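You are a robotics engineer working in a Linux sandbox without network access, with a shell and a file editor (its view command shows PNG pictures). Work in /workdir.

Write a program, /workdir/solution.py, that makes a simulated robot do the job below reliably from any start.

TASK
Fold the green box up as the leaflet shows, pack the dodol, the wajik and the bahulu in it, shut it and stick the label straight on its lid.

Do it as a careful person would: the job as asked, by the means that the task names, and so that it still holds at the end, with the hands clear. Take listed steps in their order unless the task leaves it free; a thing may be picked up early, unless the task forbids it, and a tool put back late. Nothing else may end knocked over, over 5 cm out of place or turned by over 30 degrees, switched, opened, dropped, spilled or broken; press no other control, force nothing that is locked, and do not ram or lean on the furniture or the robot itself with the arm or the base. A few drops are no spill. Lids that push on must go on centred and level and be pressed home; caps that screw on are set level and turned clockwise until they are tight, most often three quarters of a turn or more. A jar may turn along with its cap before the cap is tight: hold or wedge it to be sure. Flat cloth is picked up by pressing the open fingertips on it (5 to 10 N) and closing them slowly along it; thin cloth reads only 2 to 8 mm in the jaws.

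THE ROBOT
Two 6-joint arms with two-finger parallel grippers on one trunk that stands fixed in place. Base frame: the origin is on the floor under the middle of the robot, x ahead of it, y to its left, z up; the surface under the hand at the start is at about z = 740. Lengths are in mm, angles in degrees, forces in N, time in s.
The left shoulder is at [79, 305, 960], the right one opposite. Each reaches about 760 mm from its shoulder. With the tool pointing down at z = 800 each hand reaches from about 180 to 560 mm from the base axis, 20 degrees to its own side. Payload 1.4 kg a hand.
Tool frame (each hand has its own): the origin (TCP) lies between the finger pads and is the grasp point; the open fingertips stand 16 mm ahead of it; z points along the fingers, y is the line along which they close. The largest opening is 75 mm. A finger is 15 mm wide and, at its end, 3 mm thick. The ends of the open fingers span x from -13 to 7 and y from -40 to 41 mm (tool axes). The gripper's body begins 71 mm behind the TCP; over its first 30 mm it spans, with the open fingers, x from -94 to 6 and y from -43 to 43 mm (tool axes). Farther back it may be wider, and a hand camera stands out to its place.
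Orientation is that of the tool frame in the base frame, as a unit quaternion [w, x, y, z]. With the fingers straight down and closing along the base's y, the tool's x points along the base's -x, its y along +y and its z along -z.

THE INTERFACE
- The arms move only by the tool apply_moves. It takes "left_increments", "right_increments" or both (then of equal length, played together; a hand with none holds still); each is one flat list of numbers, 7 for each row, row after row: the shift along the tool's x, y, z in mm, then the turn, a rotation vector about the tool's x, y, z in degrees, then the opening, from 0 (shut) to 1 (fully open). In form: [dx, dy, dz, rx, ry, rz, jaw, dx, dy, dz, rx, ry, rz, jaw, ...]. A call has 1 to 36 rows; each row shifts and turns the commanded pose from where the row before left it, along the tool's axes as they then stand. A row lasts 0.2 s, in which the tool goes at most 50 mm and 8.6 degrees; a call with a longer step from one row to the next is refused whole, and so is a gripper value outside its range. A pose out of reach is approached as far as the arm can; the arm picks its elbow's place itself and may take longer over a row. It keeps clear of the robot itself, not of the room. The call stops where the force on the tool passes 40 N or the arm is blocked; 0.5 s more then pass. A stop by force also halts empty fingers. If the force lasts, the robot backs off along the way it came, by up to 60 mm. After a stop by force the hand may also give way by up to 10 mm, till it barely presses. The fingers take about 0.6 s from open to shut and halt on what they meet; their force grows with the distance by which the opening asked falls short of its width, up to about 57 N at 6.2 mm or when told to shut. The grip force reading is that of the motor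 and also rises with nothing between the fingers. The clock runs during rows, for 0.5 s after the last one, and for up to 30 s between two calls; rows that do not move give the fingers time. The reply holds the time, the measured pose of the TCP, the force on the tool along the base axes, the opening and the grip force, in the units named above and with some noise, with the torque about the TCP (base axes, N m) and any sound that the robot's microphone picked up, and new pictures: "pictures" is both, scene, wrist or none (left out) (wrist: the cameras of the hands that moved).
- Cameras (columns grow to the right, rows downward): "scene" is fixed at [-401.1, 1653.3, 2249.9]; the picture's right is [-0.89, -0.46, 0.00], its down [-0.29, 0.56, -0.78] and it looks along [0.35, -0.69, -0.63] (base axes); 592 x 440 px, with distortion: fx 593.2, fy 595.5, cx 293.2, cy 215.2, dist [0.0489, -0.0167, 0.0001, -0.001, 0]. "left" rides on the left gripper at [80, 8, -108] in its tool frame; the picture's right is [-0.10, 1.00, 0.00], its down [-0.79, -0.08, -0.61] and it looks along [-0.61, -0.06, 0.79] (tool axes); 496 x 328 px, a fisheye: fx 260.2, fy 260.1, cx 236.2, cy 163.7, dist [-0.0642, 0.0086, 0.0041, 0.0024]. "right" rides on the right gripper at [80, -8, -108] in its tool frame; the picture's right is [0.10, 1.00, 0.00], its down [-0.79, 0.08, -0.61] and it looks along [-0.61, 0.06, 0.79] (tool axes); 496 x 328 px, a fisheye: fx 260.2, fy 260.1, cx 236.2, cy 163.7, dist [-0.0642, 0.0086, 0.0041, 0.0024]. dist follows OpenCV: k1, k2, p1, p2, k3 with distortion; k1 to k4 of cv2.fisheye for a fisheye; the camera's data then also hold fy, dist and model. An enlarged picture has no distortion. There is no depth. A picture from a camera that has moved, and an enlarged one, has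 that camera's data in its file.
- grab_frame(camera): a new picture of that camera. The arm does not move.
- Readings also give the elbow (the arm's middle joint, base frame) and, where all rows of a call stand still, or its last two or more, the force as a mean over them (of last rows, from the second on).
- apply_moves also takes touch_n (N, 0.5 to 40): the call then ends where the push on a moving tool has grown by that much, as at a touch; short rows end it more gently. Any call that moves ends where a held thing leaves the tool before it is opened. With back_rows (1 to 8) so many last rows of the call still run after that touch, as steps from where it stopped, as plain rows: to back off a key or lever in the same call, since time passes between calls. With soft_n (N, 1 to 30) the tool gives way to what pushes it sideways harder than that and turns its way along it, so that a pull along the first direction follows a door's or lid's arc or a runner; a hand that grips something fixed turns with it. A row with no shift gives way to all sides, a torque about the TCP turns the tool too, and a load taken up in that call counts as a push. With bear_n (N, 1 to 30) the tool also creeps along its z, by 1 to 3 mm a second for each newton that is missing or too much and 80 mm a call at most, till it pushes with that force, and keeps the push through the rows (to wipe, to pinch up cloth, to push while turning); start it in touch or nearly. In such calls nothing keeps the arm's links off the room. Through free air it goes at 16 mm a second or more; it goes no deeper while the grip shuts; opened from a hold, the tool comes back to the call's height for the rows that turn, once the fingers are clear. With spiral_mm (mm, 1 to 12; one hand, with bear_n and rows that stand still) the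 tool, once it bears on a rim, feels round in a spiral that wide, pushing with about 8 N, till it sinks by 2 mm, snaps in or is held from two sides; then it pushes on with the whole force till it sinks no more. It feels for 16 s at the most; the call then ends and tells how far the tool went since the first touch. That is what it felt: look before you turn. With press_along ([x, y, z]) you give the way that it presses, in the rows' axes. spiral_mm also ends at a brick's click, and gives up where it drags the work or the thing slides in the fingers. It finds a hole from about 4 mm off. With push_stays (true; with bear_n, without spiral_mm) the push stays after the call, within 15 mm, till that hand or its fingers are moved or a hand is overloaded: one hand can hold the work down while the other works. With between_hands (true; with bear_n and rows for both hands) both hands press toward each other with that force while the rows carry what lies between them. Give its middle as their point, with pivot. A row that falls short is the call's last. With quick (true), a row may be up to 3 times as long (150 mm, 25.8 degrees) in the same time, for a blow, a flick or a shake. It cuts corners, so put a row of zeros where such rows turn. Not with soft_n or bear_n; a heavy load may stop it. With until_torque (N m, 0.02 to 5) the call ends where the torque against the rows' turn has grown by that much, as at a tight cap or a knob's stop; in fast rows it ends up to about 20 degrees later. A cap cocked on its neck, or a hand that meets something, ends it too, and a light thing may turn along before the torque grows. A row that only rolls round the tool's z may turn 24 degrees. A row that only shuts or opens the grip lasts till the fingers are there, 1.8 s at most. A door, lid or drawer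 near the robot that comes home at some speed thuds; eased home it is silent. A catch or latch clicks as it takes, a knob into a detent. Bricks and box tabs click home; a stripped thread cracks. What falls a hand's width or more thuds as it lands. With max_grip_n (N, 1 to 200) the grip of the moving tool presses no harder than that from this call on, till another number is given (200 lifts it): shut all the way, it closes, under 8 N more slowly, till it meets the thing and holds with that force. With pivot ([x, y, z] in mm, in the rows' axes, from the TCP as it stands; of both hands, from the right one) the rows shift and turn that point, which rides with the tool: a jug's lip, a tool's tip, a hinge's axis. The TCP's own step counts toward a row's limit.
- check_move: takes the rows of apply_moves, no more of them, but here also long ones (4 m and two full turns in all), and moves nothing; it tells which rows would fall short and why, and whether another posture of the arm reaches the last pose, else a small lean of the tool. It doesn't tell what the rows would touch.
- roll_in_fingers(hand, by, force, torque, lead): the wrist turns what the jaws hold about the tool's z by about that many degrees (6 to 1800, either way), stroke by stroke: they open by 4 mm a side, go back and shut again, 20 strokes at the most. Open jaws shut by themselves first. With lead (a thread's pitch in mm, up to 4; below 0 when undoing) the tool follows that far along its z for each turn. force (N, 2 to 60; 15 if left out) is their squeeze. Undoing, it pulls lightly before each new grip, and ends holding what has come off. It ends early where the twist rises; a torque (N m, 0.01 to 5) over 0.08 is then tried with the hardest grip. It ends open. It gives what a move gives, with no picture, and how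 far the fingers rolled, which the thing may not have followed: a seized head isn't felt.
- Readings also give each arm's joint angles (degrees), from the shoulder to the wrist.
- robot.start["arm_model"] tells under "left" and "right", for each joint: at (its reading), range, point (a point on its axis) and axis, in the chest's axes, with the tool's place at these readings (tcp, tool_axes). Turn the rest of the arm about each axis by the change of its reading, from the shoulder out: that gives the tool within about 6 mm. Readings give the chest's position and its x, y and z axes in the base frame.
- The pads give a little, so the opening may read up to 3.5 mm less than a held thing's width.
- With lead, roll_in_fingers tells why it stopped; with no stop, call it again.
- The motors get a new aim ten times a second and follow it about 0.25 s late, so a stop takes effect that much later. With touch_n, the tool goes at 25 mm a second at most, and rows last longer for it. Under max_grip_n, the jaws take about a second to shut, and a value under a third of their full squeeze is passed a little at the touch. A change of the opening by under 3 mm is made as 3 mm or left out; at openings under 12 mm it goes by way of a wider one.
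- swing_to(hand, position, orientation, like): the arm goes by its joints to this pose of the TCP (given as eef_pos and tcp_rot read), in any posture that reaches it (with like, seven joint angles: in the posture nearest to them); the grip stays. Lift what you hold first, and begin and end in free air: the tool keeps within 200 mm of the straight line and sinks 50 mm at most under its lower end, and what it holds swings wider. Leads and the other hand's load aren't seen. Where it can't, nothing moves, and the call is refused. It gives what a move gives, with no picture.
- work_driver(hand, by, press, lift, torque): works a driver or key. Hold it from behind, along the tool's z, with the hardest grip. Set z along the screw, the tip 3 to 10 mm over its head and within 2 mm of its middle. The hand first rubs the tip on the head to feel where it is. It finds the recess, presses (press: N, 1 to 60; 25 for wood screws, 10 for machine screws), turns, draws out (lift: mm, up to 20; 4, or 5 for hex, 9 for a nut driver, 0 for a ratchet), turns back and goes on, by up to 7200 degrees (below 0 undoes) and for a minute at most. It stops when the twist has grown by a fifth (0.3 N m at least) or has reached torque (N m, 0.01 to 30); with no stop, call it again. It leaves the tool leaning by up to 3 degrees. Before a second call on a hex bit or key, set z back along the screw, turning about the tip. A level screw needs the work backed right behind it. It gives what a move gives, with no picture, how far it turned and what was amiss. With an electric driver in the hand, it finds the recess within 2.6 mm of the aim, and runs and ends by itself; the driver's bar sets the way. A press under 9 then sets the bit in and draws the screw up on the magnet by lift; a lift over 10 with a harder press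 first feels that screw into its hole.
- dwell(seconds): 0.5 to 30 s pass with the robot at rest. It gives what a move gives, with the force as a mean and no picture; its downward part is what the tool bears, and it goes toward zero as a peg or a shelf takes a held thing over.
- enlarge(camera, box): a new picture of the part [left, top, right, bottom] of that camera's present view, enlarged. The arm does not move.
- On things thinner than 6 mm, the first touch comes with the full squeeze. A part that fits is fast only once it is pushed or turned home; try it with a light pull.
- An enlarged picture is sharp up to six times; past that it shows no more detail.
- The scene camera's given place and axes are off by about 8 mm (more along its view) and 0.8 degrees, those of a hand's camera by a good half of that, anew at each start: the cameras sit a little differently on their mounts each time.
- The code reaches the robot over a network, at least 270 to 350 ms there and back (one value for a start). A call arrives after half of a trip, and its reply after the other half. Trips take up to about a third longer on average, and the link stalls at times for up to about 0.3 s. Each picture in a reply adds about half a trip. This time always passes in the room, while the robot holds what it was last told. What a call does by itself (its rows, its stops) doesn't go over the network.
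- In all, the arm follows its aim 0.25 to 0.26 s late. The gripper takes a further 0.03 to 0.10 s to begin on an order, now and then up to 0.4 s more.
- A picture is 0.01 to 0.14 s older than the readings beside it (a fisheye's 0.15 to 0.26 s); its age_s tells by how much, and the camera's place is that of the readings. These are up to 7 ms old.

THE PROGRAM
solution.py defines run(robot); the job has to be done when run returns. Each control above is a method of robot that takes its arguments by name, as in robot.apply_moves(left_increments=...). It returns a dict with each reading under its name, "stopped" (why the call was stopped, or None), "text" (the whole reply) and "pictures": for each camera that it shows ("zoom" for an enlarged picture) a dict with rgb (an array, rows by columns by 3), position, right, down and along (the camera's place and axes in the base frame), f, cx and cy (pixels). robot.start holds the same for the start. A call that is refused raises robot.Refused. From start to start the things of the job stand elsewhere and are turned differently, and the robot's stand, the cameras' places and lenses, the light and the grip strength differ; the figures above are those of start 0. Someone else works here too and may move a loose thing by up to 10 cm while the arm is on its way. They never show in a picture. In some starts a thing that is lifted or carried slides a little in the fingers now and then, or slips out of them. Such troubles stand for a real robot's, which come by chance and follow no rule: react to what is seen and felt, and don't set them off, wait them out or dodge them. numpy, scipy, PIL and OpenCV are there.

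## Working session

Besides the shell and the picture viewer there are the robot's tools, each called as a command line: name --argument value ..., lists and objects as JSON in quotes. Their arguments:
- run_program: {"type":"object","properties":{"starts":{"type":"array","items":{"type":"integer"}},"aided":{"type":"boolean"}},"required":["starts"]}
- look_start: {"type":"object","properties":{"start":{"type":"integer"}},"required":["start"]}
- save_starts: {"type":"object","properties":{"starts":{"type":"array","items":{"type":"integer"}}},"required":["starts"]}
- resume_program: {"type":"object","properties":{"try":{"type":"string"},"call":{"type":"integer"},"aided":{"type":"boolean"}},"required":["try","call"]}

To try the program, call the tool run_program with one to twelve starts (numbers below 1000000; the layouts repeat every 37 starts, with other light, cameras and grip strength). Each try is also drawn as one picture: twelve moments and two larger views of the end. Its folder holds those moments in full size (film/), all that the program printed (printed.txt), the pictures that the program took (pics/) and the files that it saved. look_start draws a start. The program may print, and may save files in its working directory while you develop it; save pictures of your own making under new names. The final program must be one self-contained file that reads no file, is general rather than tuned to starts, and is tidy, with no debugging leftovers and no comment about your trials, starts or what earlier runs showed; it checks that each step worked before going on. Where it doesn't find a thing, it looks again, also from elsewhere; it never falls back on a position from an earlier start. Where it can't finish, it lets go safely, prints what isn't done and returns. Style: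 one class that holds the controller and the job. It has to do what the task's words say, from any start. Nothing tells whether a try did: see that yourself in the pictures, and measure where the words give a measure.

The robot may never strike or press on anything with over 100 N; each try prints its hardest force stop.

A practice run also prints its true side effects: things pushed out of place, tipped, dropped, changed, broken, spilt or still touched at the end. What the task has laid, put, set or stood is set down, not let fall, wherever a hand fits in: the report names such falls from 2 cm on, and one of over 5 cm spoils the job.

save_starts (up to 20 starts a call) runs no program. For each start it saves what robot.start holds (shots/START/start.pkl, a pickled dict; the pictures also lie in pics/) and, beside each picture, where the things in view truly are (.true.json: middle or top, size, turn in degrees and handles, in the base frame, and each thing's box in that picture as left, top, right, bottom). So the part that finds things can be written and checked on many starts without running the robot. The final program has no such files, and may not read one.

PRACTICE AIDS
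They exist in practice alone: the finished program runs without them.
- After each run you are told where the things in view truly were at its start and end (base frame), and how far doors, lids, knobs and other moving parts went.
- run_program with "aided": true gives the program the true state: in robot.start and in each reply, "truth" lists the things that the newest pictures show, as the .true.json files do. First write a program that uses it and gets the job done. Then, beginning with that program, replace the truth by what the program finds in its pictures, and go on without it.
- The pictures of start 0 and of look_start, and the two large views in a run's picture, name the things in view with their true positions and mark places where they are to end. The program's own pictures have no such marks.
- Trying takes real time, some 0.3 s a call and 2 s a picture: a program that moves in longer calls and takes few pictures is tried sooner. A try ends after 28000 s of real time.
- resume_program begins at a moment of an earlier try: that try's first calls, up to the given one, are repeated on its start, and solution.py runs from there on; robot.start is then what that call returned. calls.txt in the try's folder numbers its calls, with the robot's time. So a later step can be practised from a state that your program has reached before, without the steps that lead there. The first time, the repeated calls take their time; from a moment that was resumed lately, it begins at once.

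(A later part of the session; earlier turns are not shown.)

```bash
cd /workdir; python3 - <<'EOF'
from ed import edit
edit('25_things.py',
 ("ways += 150 * (1 - unit","ways += 400 * (1 - unit"),
 ("""            if "label" in self.things and attempt % 4 < 3:
                place = self.things["label"][1]
""","""            place = self.things.get("label", (0, None))[1]
            if place is not None and attempt % 5 < 4:
"""),
 ("""            if view and self.note_label(view) < 300:
""","""            if view and self.note_label(view) < 300 and norm(six(inv(place) @ self.things["label"][1]) * (3, 3, 3, 1, 1, 1)) < 9:
"""))
edit('15_room.py',
 (("        first, last = room(np.array([a.q, end]))","    def travel"),'''        def tries():
            for ups in (0, 0), (0, 50), (50, 0), (50, 50), (50, 120), (120, 50), (120, 120), (200, 200):
                yield [shift(0, 0, up) @ p for p, up in zip((a.goal, goal), ups) if up]
            for back in 40, 90:
                yield [a.goal @ shift(0, 0, -back), goal @ shift(0, 0, -back)]
            for _ in range(150):
                ends = [[p @ shift(0, 0, -self.random.uniform(20, 110)), shift(0, 0, self.random.uniform(20, 70)) @ p][self.random.integers(2)]
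                        for p in (a.goal, goal)]
                via = shift(self.random.normal(0, 70, 3) + (0, 40 * SIDE[h], 70))
                yield [p for p in (ends[0], via @ ends[0], via @ ends[1], ends[1]) if self.random.random() < 0.7]

        first, last = room(np.array([a.q, end]))
        best, best_spare = None, -99
        for k, vias in enumerate(tries()):
            stops, spare = self.motor_angles(h, np.array([*vias, goal]))
            if spare[:-1].min(initial=9) < 0:
                continue
            path = np.vstack([self.between(a, p, q, 19) for p, q in zip([a.q, *stops], stops)])
            count = np.arange(len(path))
            spare = (room(path) - np.min([first + count * 1.5, last + count[::-1] * 1.5, 13.5 + 0 * count], 0)).min()
            if spare > best_spare:
                best, best_spare = stops, spare
            if best_spare > -1.5 - k / 13:
                return np.vstack([self.between(a, p, q) for p, q in zip([a.q, *best], best)])
        return None

'''))
s=open('dry.py').read()
s=s.replace("    def label_on_lid","    def seek_label(s): s.clock += 5\n    def await_jaws(s, h): s.clock += 1\n    def view_inside(s): s.clock += 5\n    def persist(s, lack, f, n):\n        if 'dodol' in lack or 'not shut' in lack: pickle.dump(s.__dict__|dict(get_bearings=None), open(f'/workdir/sim/out/dry{s.n}_{lack.split()[1]}.pkl','wb'))\n        if lack.split()[1] == STOP: raise Snag('stop')\n        if s.skip and s.skip not in lack: return\n        s.skip=None; Packer.persist(s, lack, f, n)\n    def label_on_lid")
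s=s.replace("p.get_bearings=lambda:None; p.T=T","p.get_bearings=lambda:None; p.T=T; p.n=n; p.skip=None")
s=s.replace("def print(","def again(n, stage):\n    p=Dry.__new__(Dry); p.__dict__.update(pickle.load(open(f'/workdir/sim/out/dry{n}_{stage}.pkl','rb'))); p.get_bearings=lambda:None; p.skip=stage; p.log=[]; p.clock=0; return p\nFROM, STOP = (sys.argv[2:]+['-','-'])[:2]\ndef print(")
s=s.replace("p=load(n%37,n);","p=load(n%37,n) if FROM=='-' else again(n,FROM);")
s=s.replace("{' '.join(p.log)}","{re.sub(r'(( [^ ]+){1,4}?)\\1{2,}',r'\\1 ...',' '+' '.join(p.log))}").replace("s.log.append('!'+'_'.join(str(e).split()[-3:]))","s.log.append('!'+str(e).split()[-1])")
open('dry.py','w').write(s)
open('dr.sh','w').write('''#!/bin/bash
# dr.sh "starts" from stop
cd /workdir; python3 -c "print(*$1,sep='\\n')" | xargs -P2 -I{} python3 dry.py "[{}]" $2 $3 > v/dry.txt 2>&1; sort -n v/dry.txt
''')
EOF
chmod +x dr.sh; timeout 570 ./dr.sh "[2,4,8,14,15,17,9,23,10,19]" - dodol | sed 's/>[-0-9,]*/>/g' | cut -c1-330
```

```text
2 [ 368. -205.  -57.] edge 241 | 28 steps 3 slides 883s cpu 55 |  Lli Fli Lf Ff Ff > Lt Ft Llw Lrw Frw Prw Flw > Lri Fri lidb bwall Plfe Prfe Prbe > Plbe raiseleft rollleft raiseright rollright not done: stop
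4 [ 366.  -59. -118.] edge 184 | 27 steps 3 slides 883s cpu 46 |  Lli Fli Lri Fri Lf Ff > Lt Llw Flw Ft > Lrw Frw Frw lidb bwall Plfe Plbe Prbe Prfe raiseleft rollleft raiseright > rollright not done: stop
8 [ 349.  -46. -103.] edge 193 | 28 steps 4 slides 896s cpu 50 |  Lli Fli Lri Fri Lf Ff > Lt Llw Flw Ft > Lrw Frw Frw lidb bwall Plfe Prfe Prbe > Plbe raiseleft rollleft raiseright > rollright not done: stop
9 [311.  24. -86.] edge 144 | 28 steps 4 slides 851s cpu 69 |  Lli Fli Lri Fri > Lt Ft > Lf Ff Llw Lrw Frw Prw Flw lidb bwall Plfe Prfe > Plbe > Prbe raiseleft rollleft raiseright rollright not done: stop
10 [ 325.   72. -140.] edge 153 | 76 steps 1 slides 790s cpu 213 |  Lli Fli Lf Ff Lt Ft Lrw Frw > Llw Flw !is ... not done: the box is not folded
14 [ 283.  -23. -118.] edge 164 | 29 steps 5 slides 871s cpu 74 |  Lli Fli Lf Lt Ft Ff > Llw Lrw Frw Prw Flw > Lri Fri lidb > bwall Plbe Prfe > Plfe Prbe raiseleft rollleft > raiseright rollright not done: stop
15 [514.  98. 135.] edge 260 | 26 steps 3 slides 822s cpu 48 |  Lri Fri Lf Ff Lt Ft Llw Flw Lrw Frw > Lli Fli lidb bwall Plfe Prbe > Prfe Plbe raiseleft rollleft raiseright > rollright not done: stop
17 [524.  63.  72.] edge 250 | 27 steps 4 slides 833s cpu 63 |  Lt Ft Llw Flw Lrw Frw > Lri Fri Lf Ff Lli Fli > lidb bwall Plfe Prfe Prbe > Plbe raiseleft rollleft raiseright > rollright not done: stop
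19 [ 343.  121. -106.] edge 223 | 32 steps 7 slides 932s cpu 85 |  Lli Fli Lri Fri Lf Ff Ff Llw Flw > Lt Ft > Lrw Frw Frw lidb > bwall Plfe Prfe > Prbe > > Plbe raiseleft rollleft raiseright > rollright not done: stop
23 [368.  42. -87.] edge 260 | 29 steps 5 slides 875s cpu 62 |  Lli Fli Lri Fri Lf Ff > Lt Ft Llw Flw Plw Lrw Frw lidb bwall Plfe Prfe > Prbe > > Plbe raiseleft rollleft raiseright > rollright not done: stop
```

```bash
cd /workdir; (./dr.sh "[0,1,3,5,6,7,11,12,13,16,18,20,21,22,24,25,26]" - dodol > v/dry_c.txt &) ; ls sim; grep -n -i "stiff\|rest\|lock\|snap\|eq_" sim/*.py | grep -v "^sim/t" | cut -c1-330
```

```text
film.py
go.py
out
par.py
sim.py
t1.py
t_flip.py
tr.py
sim/film.py:6:    r.d.qpos[:] = F[c]; mj.mj_forward(r.m, r.d); im = r.snap(frm, f=float(sys.argv[4]) if len(sys.argv) > 4 else 480).copy(); cv2.putText(im, str(c), (4, 16), 0, .55, (255, 255, 0), 1); ims.append(im)
sim/go.py:15:            for m in [name] if name in p.angles else ['left ' + name, 'right ' + name]: p.angles[m] = v; i = r.cn.index(m); r.d.qpos[r.ca[i]] = np.radians(v); r.rest[i] = v; p.unsure[m] = 3.
sim/par.py:8:    s.m.qpos_spring[s.ca] = np.radians(.6 * s.peak) if not RATCHET else np.radians(ratchet(s, a, dt)); s.m.jnt_stiffness[s.cj] = 0.75e-3 * s.clen
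sim/par.py:11:    r = s.rest
sim/par.py:14:    s.rest = r; return r
sim/par.py:19:        if not d.eq_active[e]:
sim/par.py:22:                m.eq_data[e, :3] = p / 1e3; m.eq_data[e, 3:6] = w / 1e3; d.eq_active[e] = 1; s.sounds.append('click')
sim/sim.py:59:                x += f'<joint name="{name}" pos="{S(p.hinge / 1e3)}" axis="{S(p.axis)}" range="{LIMITS[0]} {LIMITS[1]}" damping=".002" armature="2e-5" stiffness=".1" solreflimit=".004 1"/>'
sim/sim.py:82:        s.clen = np.array([P.panels[k].length for k in s.cn]) * R.uniform(.8, 1.25); s.rest = np.zeros(len(s.cn)); s.peak = np.zeros(len(s.cn))
sim/sim.py:186:    def snap(s, frm=(-120, 420, 330), size=(420, 320), f=480):
```

```bash
cd /workdir; cat sim/par.py; cat sim/t_flip.py | head -30; cat sim/film.py | head; grep -n "sounds" sim/sim.py | cut -c1-250; python3 - <<'EOF'
import re,glob
for f in sorted(glob.glob('runs/024_start*/out.txt')):
    for l in open(f):
        if ' over ' in l or ' leave ' in l or ' back ' in l:
            m=re.findall(r'([lr])iw=([-\d.]+).*?\1wt=([-\d.]+)',l)
            m=[x for x in m if float(x[1])>70]
            if m: print(f[9:16],l.split()[1],m)
EOF
```

```text
CARD_DENSITY, MU_CARD, MU_FINGER, MU_PAD, PAD, IMPRATIO, LIMITS, INNER_END = 190, .5, .55, 1.0, 30, 10, (-150, 170), 227.5
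FEEDER_OFF = (0, 42.5, -75)
FEEDER = [(cube((-59, -59, 0), (59, 61, 74.9)), (50, 52, 58))]
LEAFLETS = {}
LEAFLET = [(carry(swing(np.zeros(3), Y, 25.), cube((0, -150, 0), (4, 150, 220))), (200, 200, 195))]
def crease(s, a, dt):
    p = s.peak = np.clip(s.peak, a - 15, a + 15); s.peak += (a - p) * dt / 10 * (abs(a - .6 * p) > .4 * abs(p) + 6)
    s.m.qpos_spring[s.ca] = np.radians(.6 * s.peak) if not RATCHET else np.radians(ratchet(s, a, dt)); s.m.jnt_stiffness[s.cj] = 0.75e-3 * s.clen
RATCHET = True
def ratchet(s, a, dt):
    r = s.rest
    r = np.where(a > 15, np.maximum(r, .6 * (a - 15)), np.where(a < -15, np.minimum(r, .6 * (a + 15)), r))
    r = r + np.where(a > 0, np.maximum(.6 * a - r, 0), np.minimum(.6 * a - r, 0)) * dt / 10 * (abs(a - r) > 4)
    s.rest = r; return r
def extras(s):
    m, d = s.m, s.d
    for h in HANDS:
        e = m.equality(h + ' tab').id
        if not d.eq_active[e]:
            p = np.array([-SIDE[h] * 227.5, 0, 1.5]); w = carry(inv(s.B('floor')) @ s.B(h + ' inner'), p)
            if abs(w[0]) > 89 and w[2] < 9 and abs(w[0]) < 100:
                m.eq_data[e, :3] = p / 1e3; m.eq_data[e, 3:6] = w / 1e3; d.eq_active[e] = 1; s.sounds.append('click')
    st = vars(s).setdefault('lab', ['feeder', s.label0])
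    for h in HANDS:
        T = s.B(h); w = d.joint(h + 'f1').qpos[0] * 2e3
        if st[0] == 'feeder' and w < 1.5 and norm(T[:3, 3] - carry(st[1], (0, -25, 0))) < 12: st[0] = h
        elif st[0] == h:
            st[1] = T @ pose(np.c_[X, Z, -Y], (0, 0, 23))
            if w > 8: st[:] = 'lid', pose(aimed(Z, np.cross(T[:3, 2], Z)), T[:3, 3] * (1, 1, 0) + unit(T[:3, 2] * (1, 1, 0)) * 23 + Z * (743.3 if T[2, 3] < 775 else 806.5))
    a = m.jnt_qposadr[m.body('label').jntadr[0]]; d.qpos[a:a + 3] = st[1][:3, 3] / 1e3; d.qpos[a + 3:a + 7] = Rotation.from_matrix(st[1][:3, :3]).as_quat()[[3, 0, 1, 2]]; a = m.jnt_dofadr[m.body('label').jntadr[0]]; d.qvel[a:a + 6] = 0
from tr import *
R = np.random.default_rng(1)
def begin(s, job):
    prog._begin(s, job); job.place = shift(R.normal(0, 1, 3) * (2, 2, 1.8)) @ job.place
prog.Dev.begin = begin
for press, ang in eval(sys.argv[1]):
    prog.FLIP_PRESS = press; out = []; R = np.random.default_rng(1)
    for k in range(12):
        name, place = [('right wing', (350, -100, -5)), ('front', (380, -40, -50)), ('left inner', (330, 20, -88)), ('tuck', (250, -15, -80))][k % 4]
        p, r = fresh((9, 22)[k // 4 % 2], {name: 19}, place, k); r.m.geom_friction[[i for i, g in enumerate(r.gname) if g.endswith('pad')], 0] = (1, .7, 1.3)[k // 4]
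        res = do(p, p.fold_step(name, 120, 0, ang))
        out.append('-' if not res else '%d%s/%d' % (p.now(name) + (p.now('left top') if 'inner' in name else 0), '' if res[1] == 'ok' else '!', norm(res[2][:2])))
    print(press, ang, *out, flush=True)
"""film.py start calls [fx,fy,fz] [f]"""
import sys, pickle; sys.path.insert(0, '/workdir/sim'); from sim import *
n = int(sys.argv[1].split("_")[0]); r = Robot(n); F = dict(pickle.load(open(f"/workdir/sim/out/run_start{sys.argv[1]}/frames.pkl", "rb"))); ims = []
frm = eval(sys.argv[3]) if len(sys.argv) > 3 else (330, 330, 300)
for c in eval(sys.argv[2]):
    r.d.qpos[:] = F[c]; mj.mj_forward(r.m, r.d); im = r.snap(frm, f=float(sys.argv[4]) if len(sys.argv) > 4 else 480).copy(); cv2.putText(im, str(c), (4, 16), 0, .55, (255, 255, 0), 1); ims.append(im)
while len(ims) % 3: ims.append(ims[0] * 0)
cv2.imwrite('/workdir/v/f.png', np.vstack([np.hstack(ims[i:i + 3]) for i in range(0, len(ims), 3)])[..., ::-1])
83:        s.cmd, s.aim, s.jaw, s.grip, s.jawnow, s.hist, s.sounds, s.frames = {}, {}, dict.fromkeys(HANDS, 1.), dict.fromkeys(HANDS, 57.), dict.fromkeys(HANDS, 1.), [], [], []
156:        if s.sounds: r['sound'] = ', '.join(s.sounds); s.sounds = []
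start19 over [('l', '94.7', '15.3')]
start19 back [('l', '88.3', '-1.1')]
start19 over [('r', '87.8', '27.9')]
start19 back [('r', '75.1', '13.3')]
start21 over [('l', '105.7', '8.7')]
start21 back [('l', '83.7', '4.8')]
start22 over [('l', '105.8', '8.8')]
start22 back [('l', '84.3', '4.6')]
start22 over [('r', '96.4', '12.1')]
start22 back [('r', '75.3', '6.2')]
start8/ over [('l', '105.6', '8.3')]
start8/ back [('l', '84.0', '2.7')]
start8/ over [('r', '101.8', '11.0')]
start8/ back [('r', '78.7', '5.8')]
start9/ over [('l', '89.5', '21.0')]
```

```bash
cd /workdir; sed -i 's/s.m.jnt_stiffness\[s.cj\] = 0.75e-3 \* s.clen/s.m.jnt_stiffness[s.cj] = 0.75e-3 * s.clen * [3.5 if "top" in k else 1 for k in s.cn]/' sim/par.py; cat > t7.py <<'EOF'
import sys; sys.argv=['x']; exec(open('dry.py').read().split("if __name__")[0])
P=__import__('builtins').print
for n in (2,4,8,9,14,15,17,19,23):
    p=again(n,'dodol'); P(n,p.box_places[-1],'edge',p.table_edge,{k:v[1][:2,3] for k,v in p.things.items() if k!='feeder'})
    hs=p.handles(); P('  handles',[(s.title,[(int((s.gaps[h]>0).sum()),len(p.variants(s,h,p.box,0,30))) for h in HANDS]) for s in hs])
    peels=p.peels(); P('  peels',[(j.hand,j.step.flips[j.index]) for j in peels][:3],len(peels), 'takes',[len(p.takes(k)) for k in SWEETS])
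P(p.angles)
EOF
python3 t7.py | sed 's/np.int64//g; s/array//g' | cut -c1-330
```

```text
2 [ 418.  -79. -110.] edge 241.0 {'dodol': ([448., 173.]), 'wajik': ([352., 300.]), 'bahulu': ([301., 168.]), 'label': ([ 506., -430.])}
  handles [('slide by front', [(22, 11), (22, 11)])]
  peels [('right', (1)), ('right', (1)), ('right', (-1))] 8 takes [18, 27, 37]
4 [ 382.    5. -120.] edge 184.0 {'dodol': ([441., 276.]), 'wajik': ([244., 259.]), 'bahulu': ([591.,  73.]), 'label': ([ 532., -352.])}
  handles [('slide by front', [(22, 20), (22, 9)])]
  peels [('right', (-1)), ('right', (-1)), ('right', (1))] 8 takes [20, 11, 3]
8 [ 396.   -7. -129.] edge 193 {'dodol': ([472., 275.]), 'wajik': ([443., 404.]), 'bahulu': ([268., 157.]), 'label': ([ 525., -305.])}
  handles [('slide by front', [(22, 22), (22, 9)])]
  peels [('right', (1)), ('right', (-1)), ('right', (1))] 8 takes [19, 49, 18]
9 [361.  64.  93.] edge 144 {'dodol': ([483., 202.]), 'wajik': ([446., 346.]), 'bahulu': ([280., 440.]), 'label': ([ 361., -349.])}
  handles [('slide by front', [(22, 12), (22, 6)])]
  peels [('right', (-1)), ('right', (-1)), ('right', (-1))] 4 takes [14, 20, 17]
14 [458. -11. 116.] edge 164.08348060447898 {'dodol': ([352., 327.]), 'wajik': ([370., 463.]), 'bahulu': ([229., 311.]), 'label': ([ 302., -341.])}
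  handles [('slide by front', [(22, 4), (22, 0)])]
  peels [('right', (1)), ('right', (1))] 2 takes [39, 39, 11]
15 [462.  19.  91.] edge 260 {'dodol': ([667., 267.]), 'wajik': ([398., 494.]), 'bahulu': ([487., 371.]), 'label': ([ 536., -284.])}
  handles [('slide by front', [(22, 4), (22, 1)])]
  peels [('right', (-1)), ('right', (-1)), ('right', (1))] 8 takes [1, 19, 16]
17 [461.  66.  83.] edge 250.0 {'dodol': ([525., 402.]), 'wajik': ([394., 534.]), 'bahulu': ([310., 282.]), 'label': ([ 388., -309.])}
  handles [('slide by front', [(22, 7), (22, 1)])]
  peels [('right', (-1)), ('right', (-1)), ('right', (-1))] 4 takes [27, 17, 17]
19 [ 415.  117. -133.] edge 223 {'dodol': ([522., 490.]), 'wajik': ([497., 344.]), 'bahulu': ([410., 464.]), 'label': ([ 550., -291.])}
  handles [('slide by front', [(22, 19), (22, 4)])]
  peels [('right', (1)), ('right', (1)), ('right', (-1))] 8 takes [12, 15, 50]
23 [429.  63.  86.] edge 260 {'dodol': ([667., 267.]), 'wajik': ([527., 359.]), 'bahulu': ([396., 377.]), 'label': ([ 500., -179.])}
  handles [('slide by front', [(22, 14), (22, 2)])]
  peels [('left', (-1)), ('left', (-1)), ('left', (1))] 10 takes [1, 35, 21]
{'floor': 0.0, 'front': 88, 'back': 88, 'lid': np.float64(-68.08908502945702), 'tuck': np.float64(81.28925209279016), 'left front ear': 90, 'left back ear': 90, 'left outer': 90, 'left top': 90.0, 'left inner': 90.0, 'left wing': np.float64(87.28925209279016), 'right front ear': 90, 'right back ear': 90, 'right outer': 90, 'righ
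```

```bash
cd /workdir; cat > t7.py <<'EOF'
import sys; sys.argv=['x']; exec(open('dry.py').read().split("if __name__")[0])
P=__import__('builtins').print
p=again(2,'dodol'); takes=p.takes('wajik'); peels=p.peels()
for k in SWEETS: p.obstacles.pop(k)
S={'p':p.put_step('wajik',planar(-34,3,0,3)[None],np.zeros(1),takes),'q':p.put_step('wajik',planar(34,3,0,3)[None],np.zeros(1),takes),'r':p.spread_step(0),'s':p.shut_step(14),'t':p.shut_step(4)}
P(sorted({(int(choices(GRIP_LEANS,GRIP_OFFSETS)[0][j.step.grips[j.index]]),int(choices(GRIP_LEANS,GRIP_OFFSETS)[1][j.step.grips[j.index]])) for j in takes}))
lay=p.lay_step(peels); p.angles.update(lid=90); S['l']=p.lay_step(peels)
P({k:[int((s.gaps[h]>0).sum()) for h in HANDS] for k,s in S.items()},[int((lay.gaps[h]>0).sum()) for h in HANDS], len(p.holders(S['s']).goals))
for yaw in range(-180,180,45):
    P('%4d'%yaw,' | '.join(' '.join(''.join(k for k,s in S.items() if p.arrange(s,planar(x,y,yaw))).ljust(6) for y in (150,50,-50)) for x in (310,370,430,490)))
EOF
time python3 t7.py
```

```text
[(-28, -26), (-28, -13), (-28, 0), (-28, 13), (-28, 26), (-14, -26), (-14, -13), (-14, 0), (-14, 13), (-14, 26), (0, -26), (0, -13), (0, 0), (0, 13), (0, 26), (14, -26), (14, -13), (14, 0), (14, 13), (14, 26), (28, -26), (28, -13), (28, 0), (28, 13), (28, 26)]
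{'p': [12, 0], 'q': [12, 0], 'r': [10, 10], 's': [0, 0], 't': [0, 0], 'l': [0, 16]} [0, 8] 74
-180 pqrl   pqrl   pqrl   | pqrl   pqrl   pqrl   | pqrl   pqrl   pqrl   | pqrl   pqrl   qr    
-135 pqr    pqr    pqr    | pqr    pqr    pqr    | pqr    pqr    pqr    | pqr    pqr    pqr   
 -90 pqr    pqr    pqr    | pqrl   pqrl   pqr    | pqr    pqr    pqr    | pqr    pqr    pr    
 -45 pqrl   pqrl   pqrl   | pqrl   pqrl   pqrl   | pqrl   pqrl   prl    | pqrl   prl    rl    
   0 pqrl   pqrl   pqrl   | pqrl   pqrl   pqrl   | pqrl   pqrl   prl    | pqrl   prl    r     
  45 pqr    pqr    pqr    | pqr    pqr    pqr    | pqr    pqr    pqr    | pqr    pqr    r     
  90 pqr    pqr    pqr    | pqrl   pqr    pqr    | pqr    pqr    qr     | pqr    pqr    r     
 135 pqrl   pqrl   pqrl   | pqrl   pqrl   pqrl   | pqrl   pqrl   qrl    | pqrl   qrl    rl    
real	0m18.563s
user	0m13.339s
sys	0m0.100s
```

```bash
cd /workdir; cat > t7.py <<'EOF'
import sys; sys.argv=['x']; exec(open('dry.py').read().split("if __name__")[0])
P=__import__('builtins').print
p=again(2,'dodol'); peels=p.peels()
for k in SWEETS: p.obstacles.pop(k)
s=p.shut_step(14)
for v in (0,5,10,15,20,25,30,35):
  P(v,s.goals[v,0,:3,2]*10,[(k,n,int(g)) for k,sl in enumerate(s.slabs) for n in sl if (g:=p.gap(p.hand_balls('left',s.goals[v,k],s.jaws[v,k]),{n:sl[n]},s.touch))<=0])
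p.angles.update(lid=90); l=p.lay_step(peels); P(len(p.holders(l).goals))
for yaw in (-135,-90,90):
  for x in (370,430,490):
    B=planar(x,50,yaw); P(yaw,x,[(int(l.flips[j.index]),(l.goals[j.index,0,:3,2]*10).round().tolist()) for j in p.variants(l,'right',B,0,12)], len(p.variants(l.holders,'left',B,0,24)))
EOF
time python3 t7.py | cut -c1-400; cat v/dry_c.txt | sed 's/>[-0-9,]*/>/g' | cut -c1-300
```

```text
0 [  0.   2. -10.] [(1, 'tuck', -6), (1, 'left wing', -1), (2, 'tuck', -4), (2, 'left wing', -1), (3, 'tuck', -5), (4, 'tuck', -1)]
5 [  0.   2. -10.] [(1, 'tuck', -6), (1, 'right wing', -1), (2, 'tuck', -4), (2, 'right wing', -1), (3, 'tuck', -5), (4, 'tuck', -1)]
10 [  0.   2. -10.] [(1, 'tuck', -6), (2, 'tuck', -4), (3, 'tuck', -5), (4, 'tuck', -1)]
15 [  0.   2. -10.] [(1, 'tuck', -6), (1, 'right wing', -9), (2, 'tuck', -4), (2, 'right wing', -9), (3, 'tuck', -5), (4, 'tuck', -1)]
20 [  0.   2. -10.] [(1, 'tuck', -6), (1, 'left wing', -9), (2, 'tuck', -4), (2, 'left wing', -9), (3, 'tuck', -5), (4, 'tuck', -1)]
25 [  0.   2. -10.] [(1, 'tuck', -6), (2, 'tuck', -4), (3, 'tuck', -5), (4, 'tuck', -1)]
30 [  0.   2. -10.] [(1, 'tuck', -6), (2, 'tuck', -4), (3, 'tuck', -5), (4, 'tuck', -1)]
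35 [  0.   2. -10.] [(1, 'tuck', -6), (1, 'right wing', -11), (2, 'tuck', -4), (2, 'right wing', -11), (3, 'tuck', -5), (3, 'right wing', -8), (4, 'tuck', -1), (4, 'right wing', -6), (5, 'right wing', -2)]
2298
-135 370 [] 24
-135 430 [] 24
-135 490 [] 24
-90 370 [(1, [0.0, 7.0, -7.0]), (1, [0.0, 6.0, -8.0]), (1, [0.0, 4.0, -9.0]), (1, [0.0, 8.0, -6.0])] 24
-90 430 [(1, [0.0, 7.0, -7.0]), (1, [0.0, 8.0, -6.0]), (1, [0.0, 6.0, -8.0]), (1, [0.0, 4.0, -9.0])] 24
-90 490 [(1, [0.0, 7.0, -7.0]), (1, [0.0, 6.0, -8.0]), (1, [0.0, 8.0, -6.0])] 24
90 370 [(1, [-0.0, -7.0, -7.0]), (1, [-0.0, -6.0, -8.0]), (1, [-0.0, -4.0, -9.0]), (1, [-0.0, -8.0, -6.0])] 24
90 430 [(1, [-0.0, -7.0, -7.0]), (1, [-0.0, -6.0, -8.0]), (1, [-0.0, -8.0, -6.0]), (1, [-0.0, -4.0, -9.0])] 24
90 490 [(1, [-0.0, -7.0, -7.0]), (1, [-0.0, -8.0, -6.0]), (1, [-0.0, -6.0, -8.0])] 24
real	0m2.322s
user	0m1.623s
sys	0m0.056s
```

```bash
cd /workdir; cat v/dry_c.txt | tail -60; wc -l src/*.py; ls; nproc; ps aux | grep python | head
```

```text
   157 src/00_head.py
   107 src/01_const.py
   232 src/10_arm.py
   154 src/15_room.py
   428 src/20_vision.py
   171 src/25_things.py
   277 src/30_plan.py
   384 src/40_fold.py
   324 src/50_pack.py
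    54 src/60_work.py
     4 src/99_run.py
  2292 total
an1.py
an10.py
an11.py
an12.py
an2.py
an3.py
an4.py
an5.py
an6.py
an7.py
an8.py
an9.py
an9.txt
blk.py
cal9.pkl
ck.sh
diag.py
dr.sh
dry.py
e1.py
e10.py
e11.py
e2.py
e3.py
e4.py
e5.py
e6.py
e7.py
e8.py
e9.py
ed.py
ex
lay.py
lib0.py
lib1.py
m1.py
m2.py
m3.py
m4.py
m5.py
m6.py
m6b.py
m7.py
m8.py
many.sh
maps.py
maps2.py
mk.sh
mont.py
pics
runs
sh.sh
shots
sim
sm.sh
smoke.py
solution.py
src
start0
t1.py
t2.py
t3.py
t4.py
t5.py
t6.py
t7.py
v
vis0.py
vw.py
2
agent     9253  0.0  0.0   3660  2412 ?        S    13:44   0:00 xargs -P2 -I{} python3 dry.py [{}] - dodol
agent     9372  0.0  0.0   4320  2660 ?        S    13:53   0:00 grep python
```

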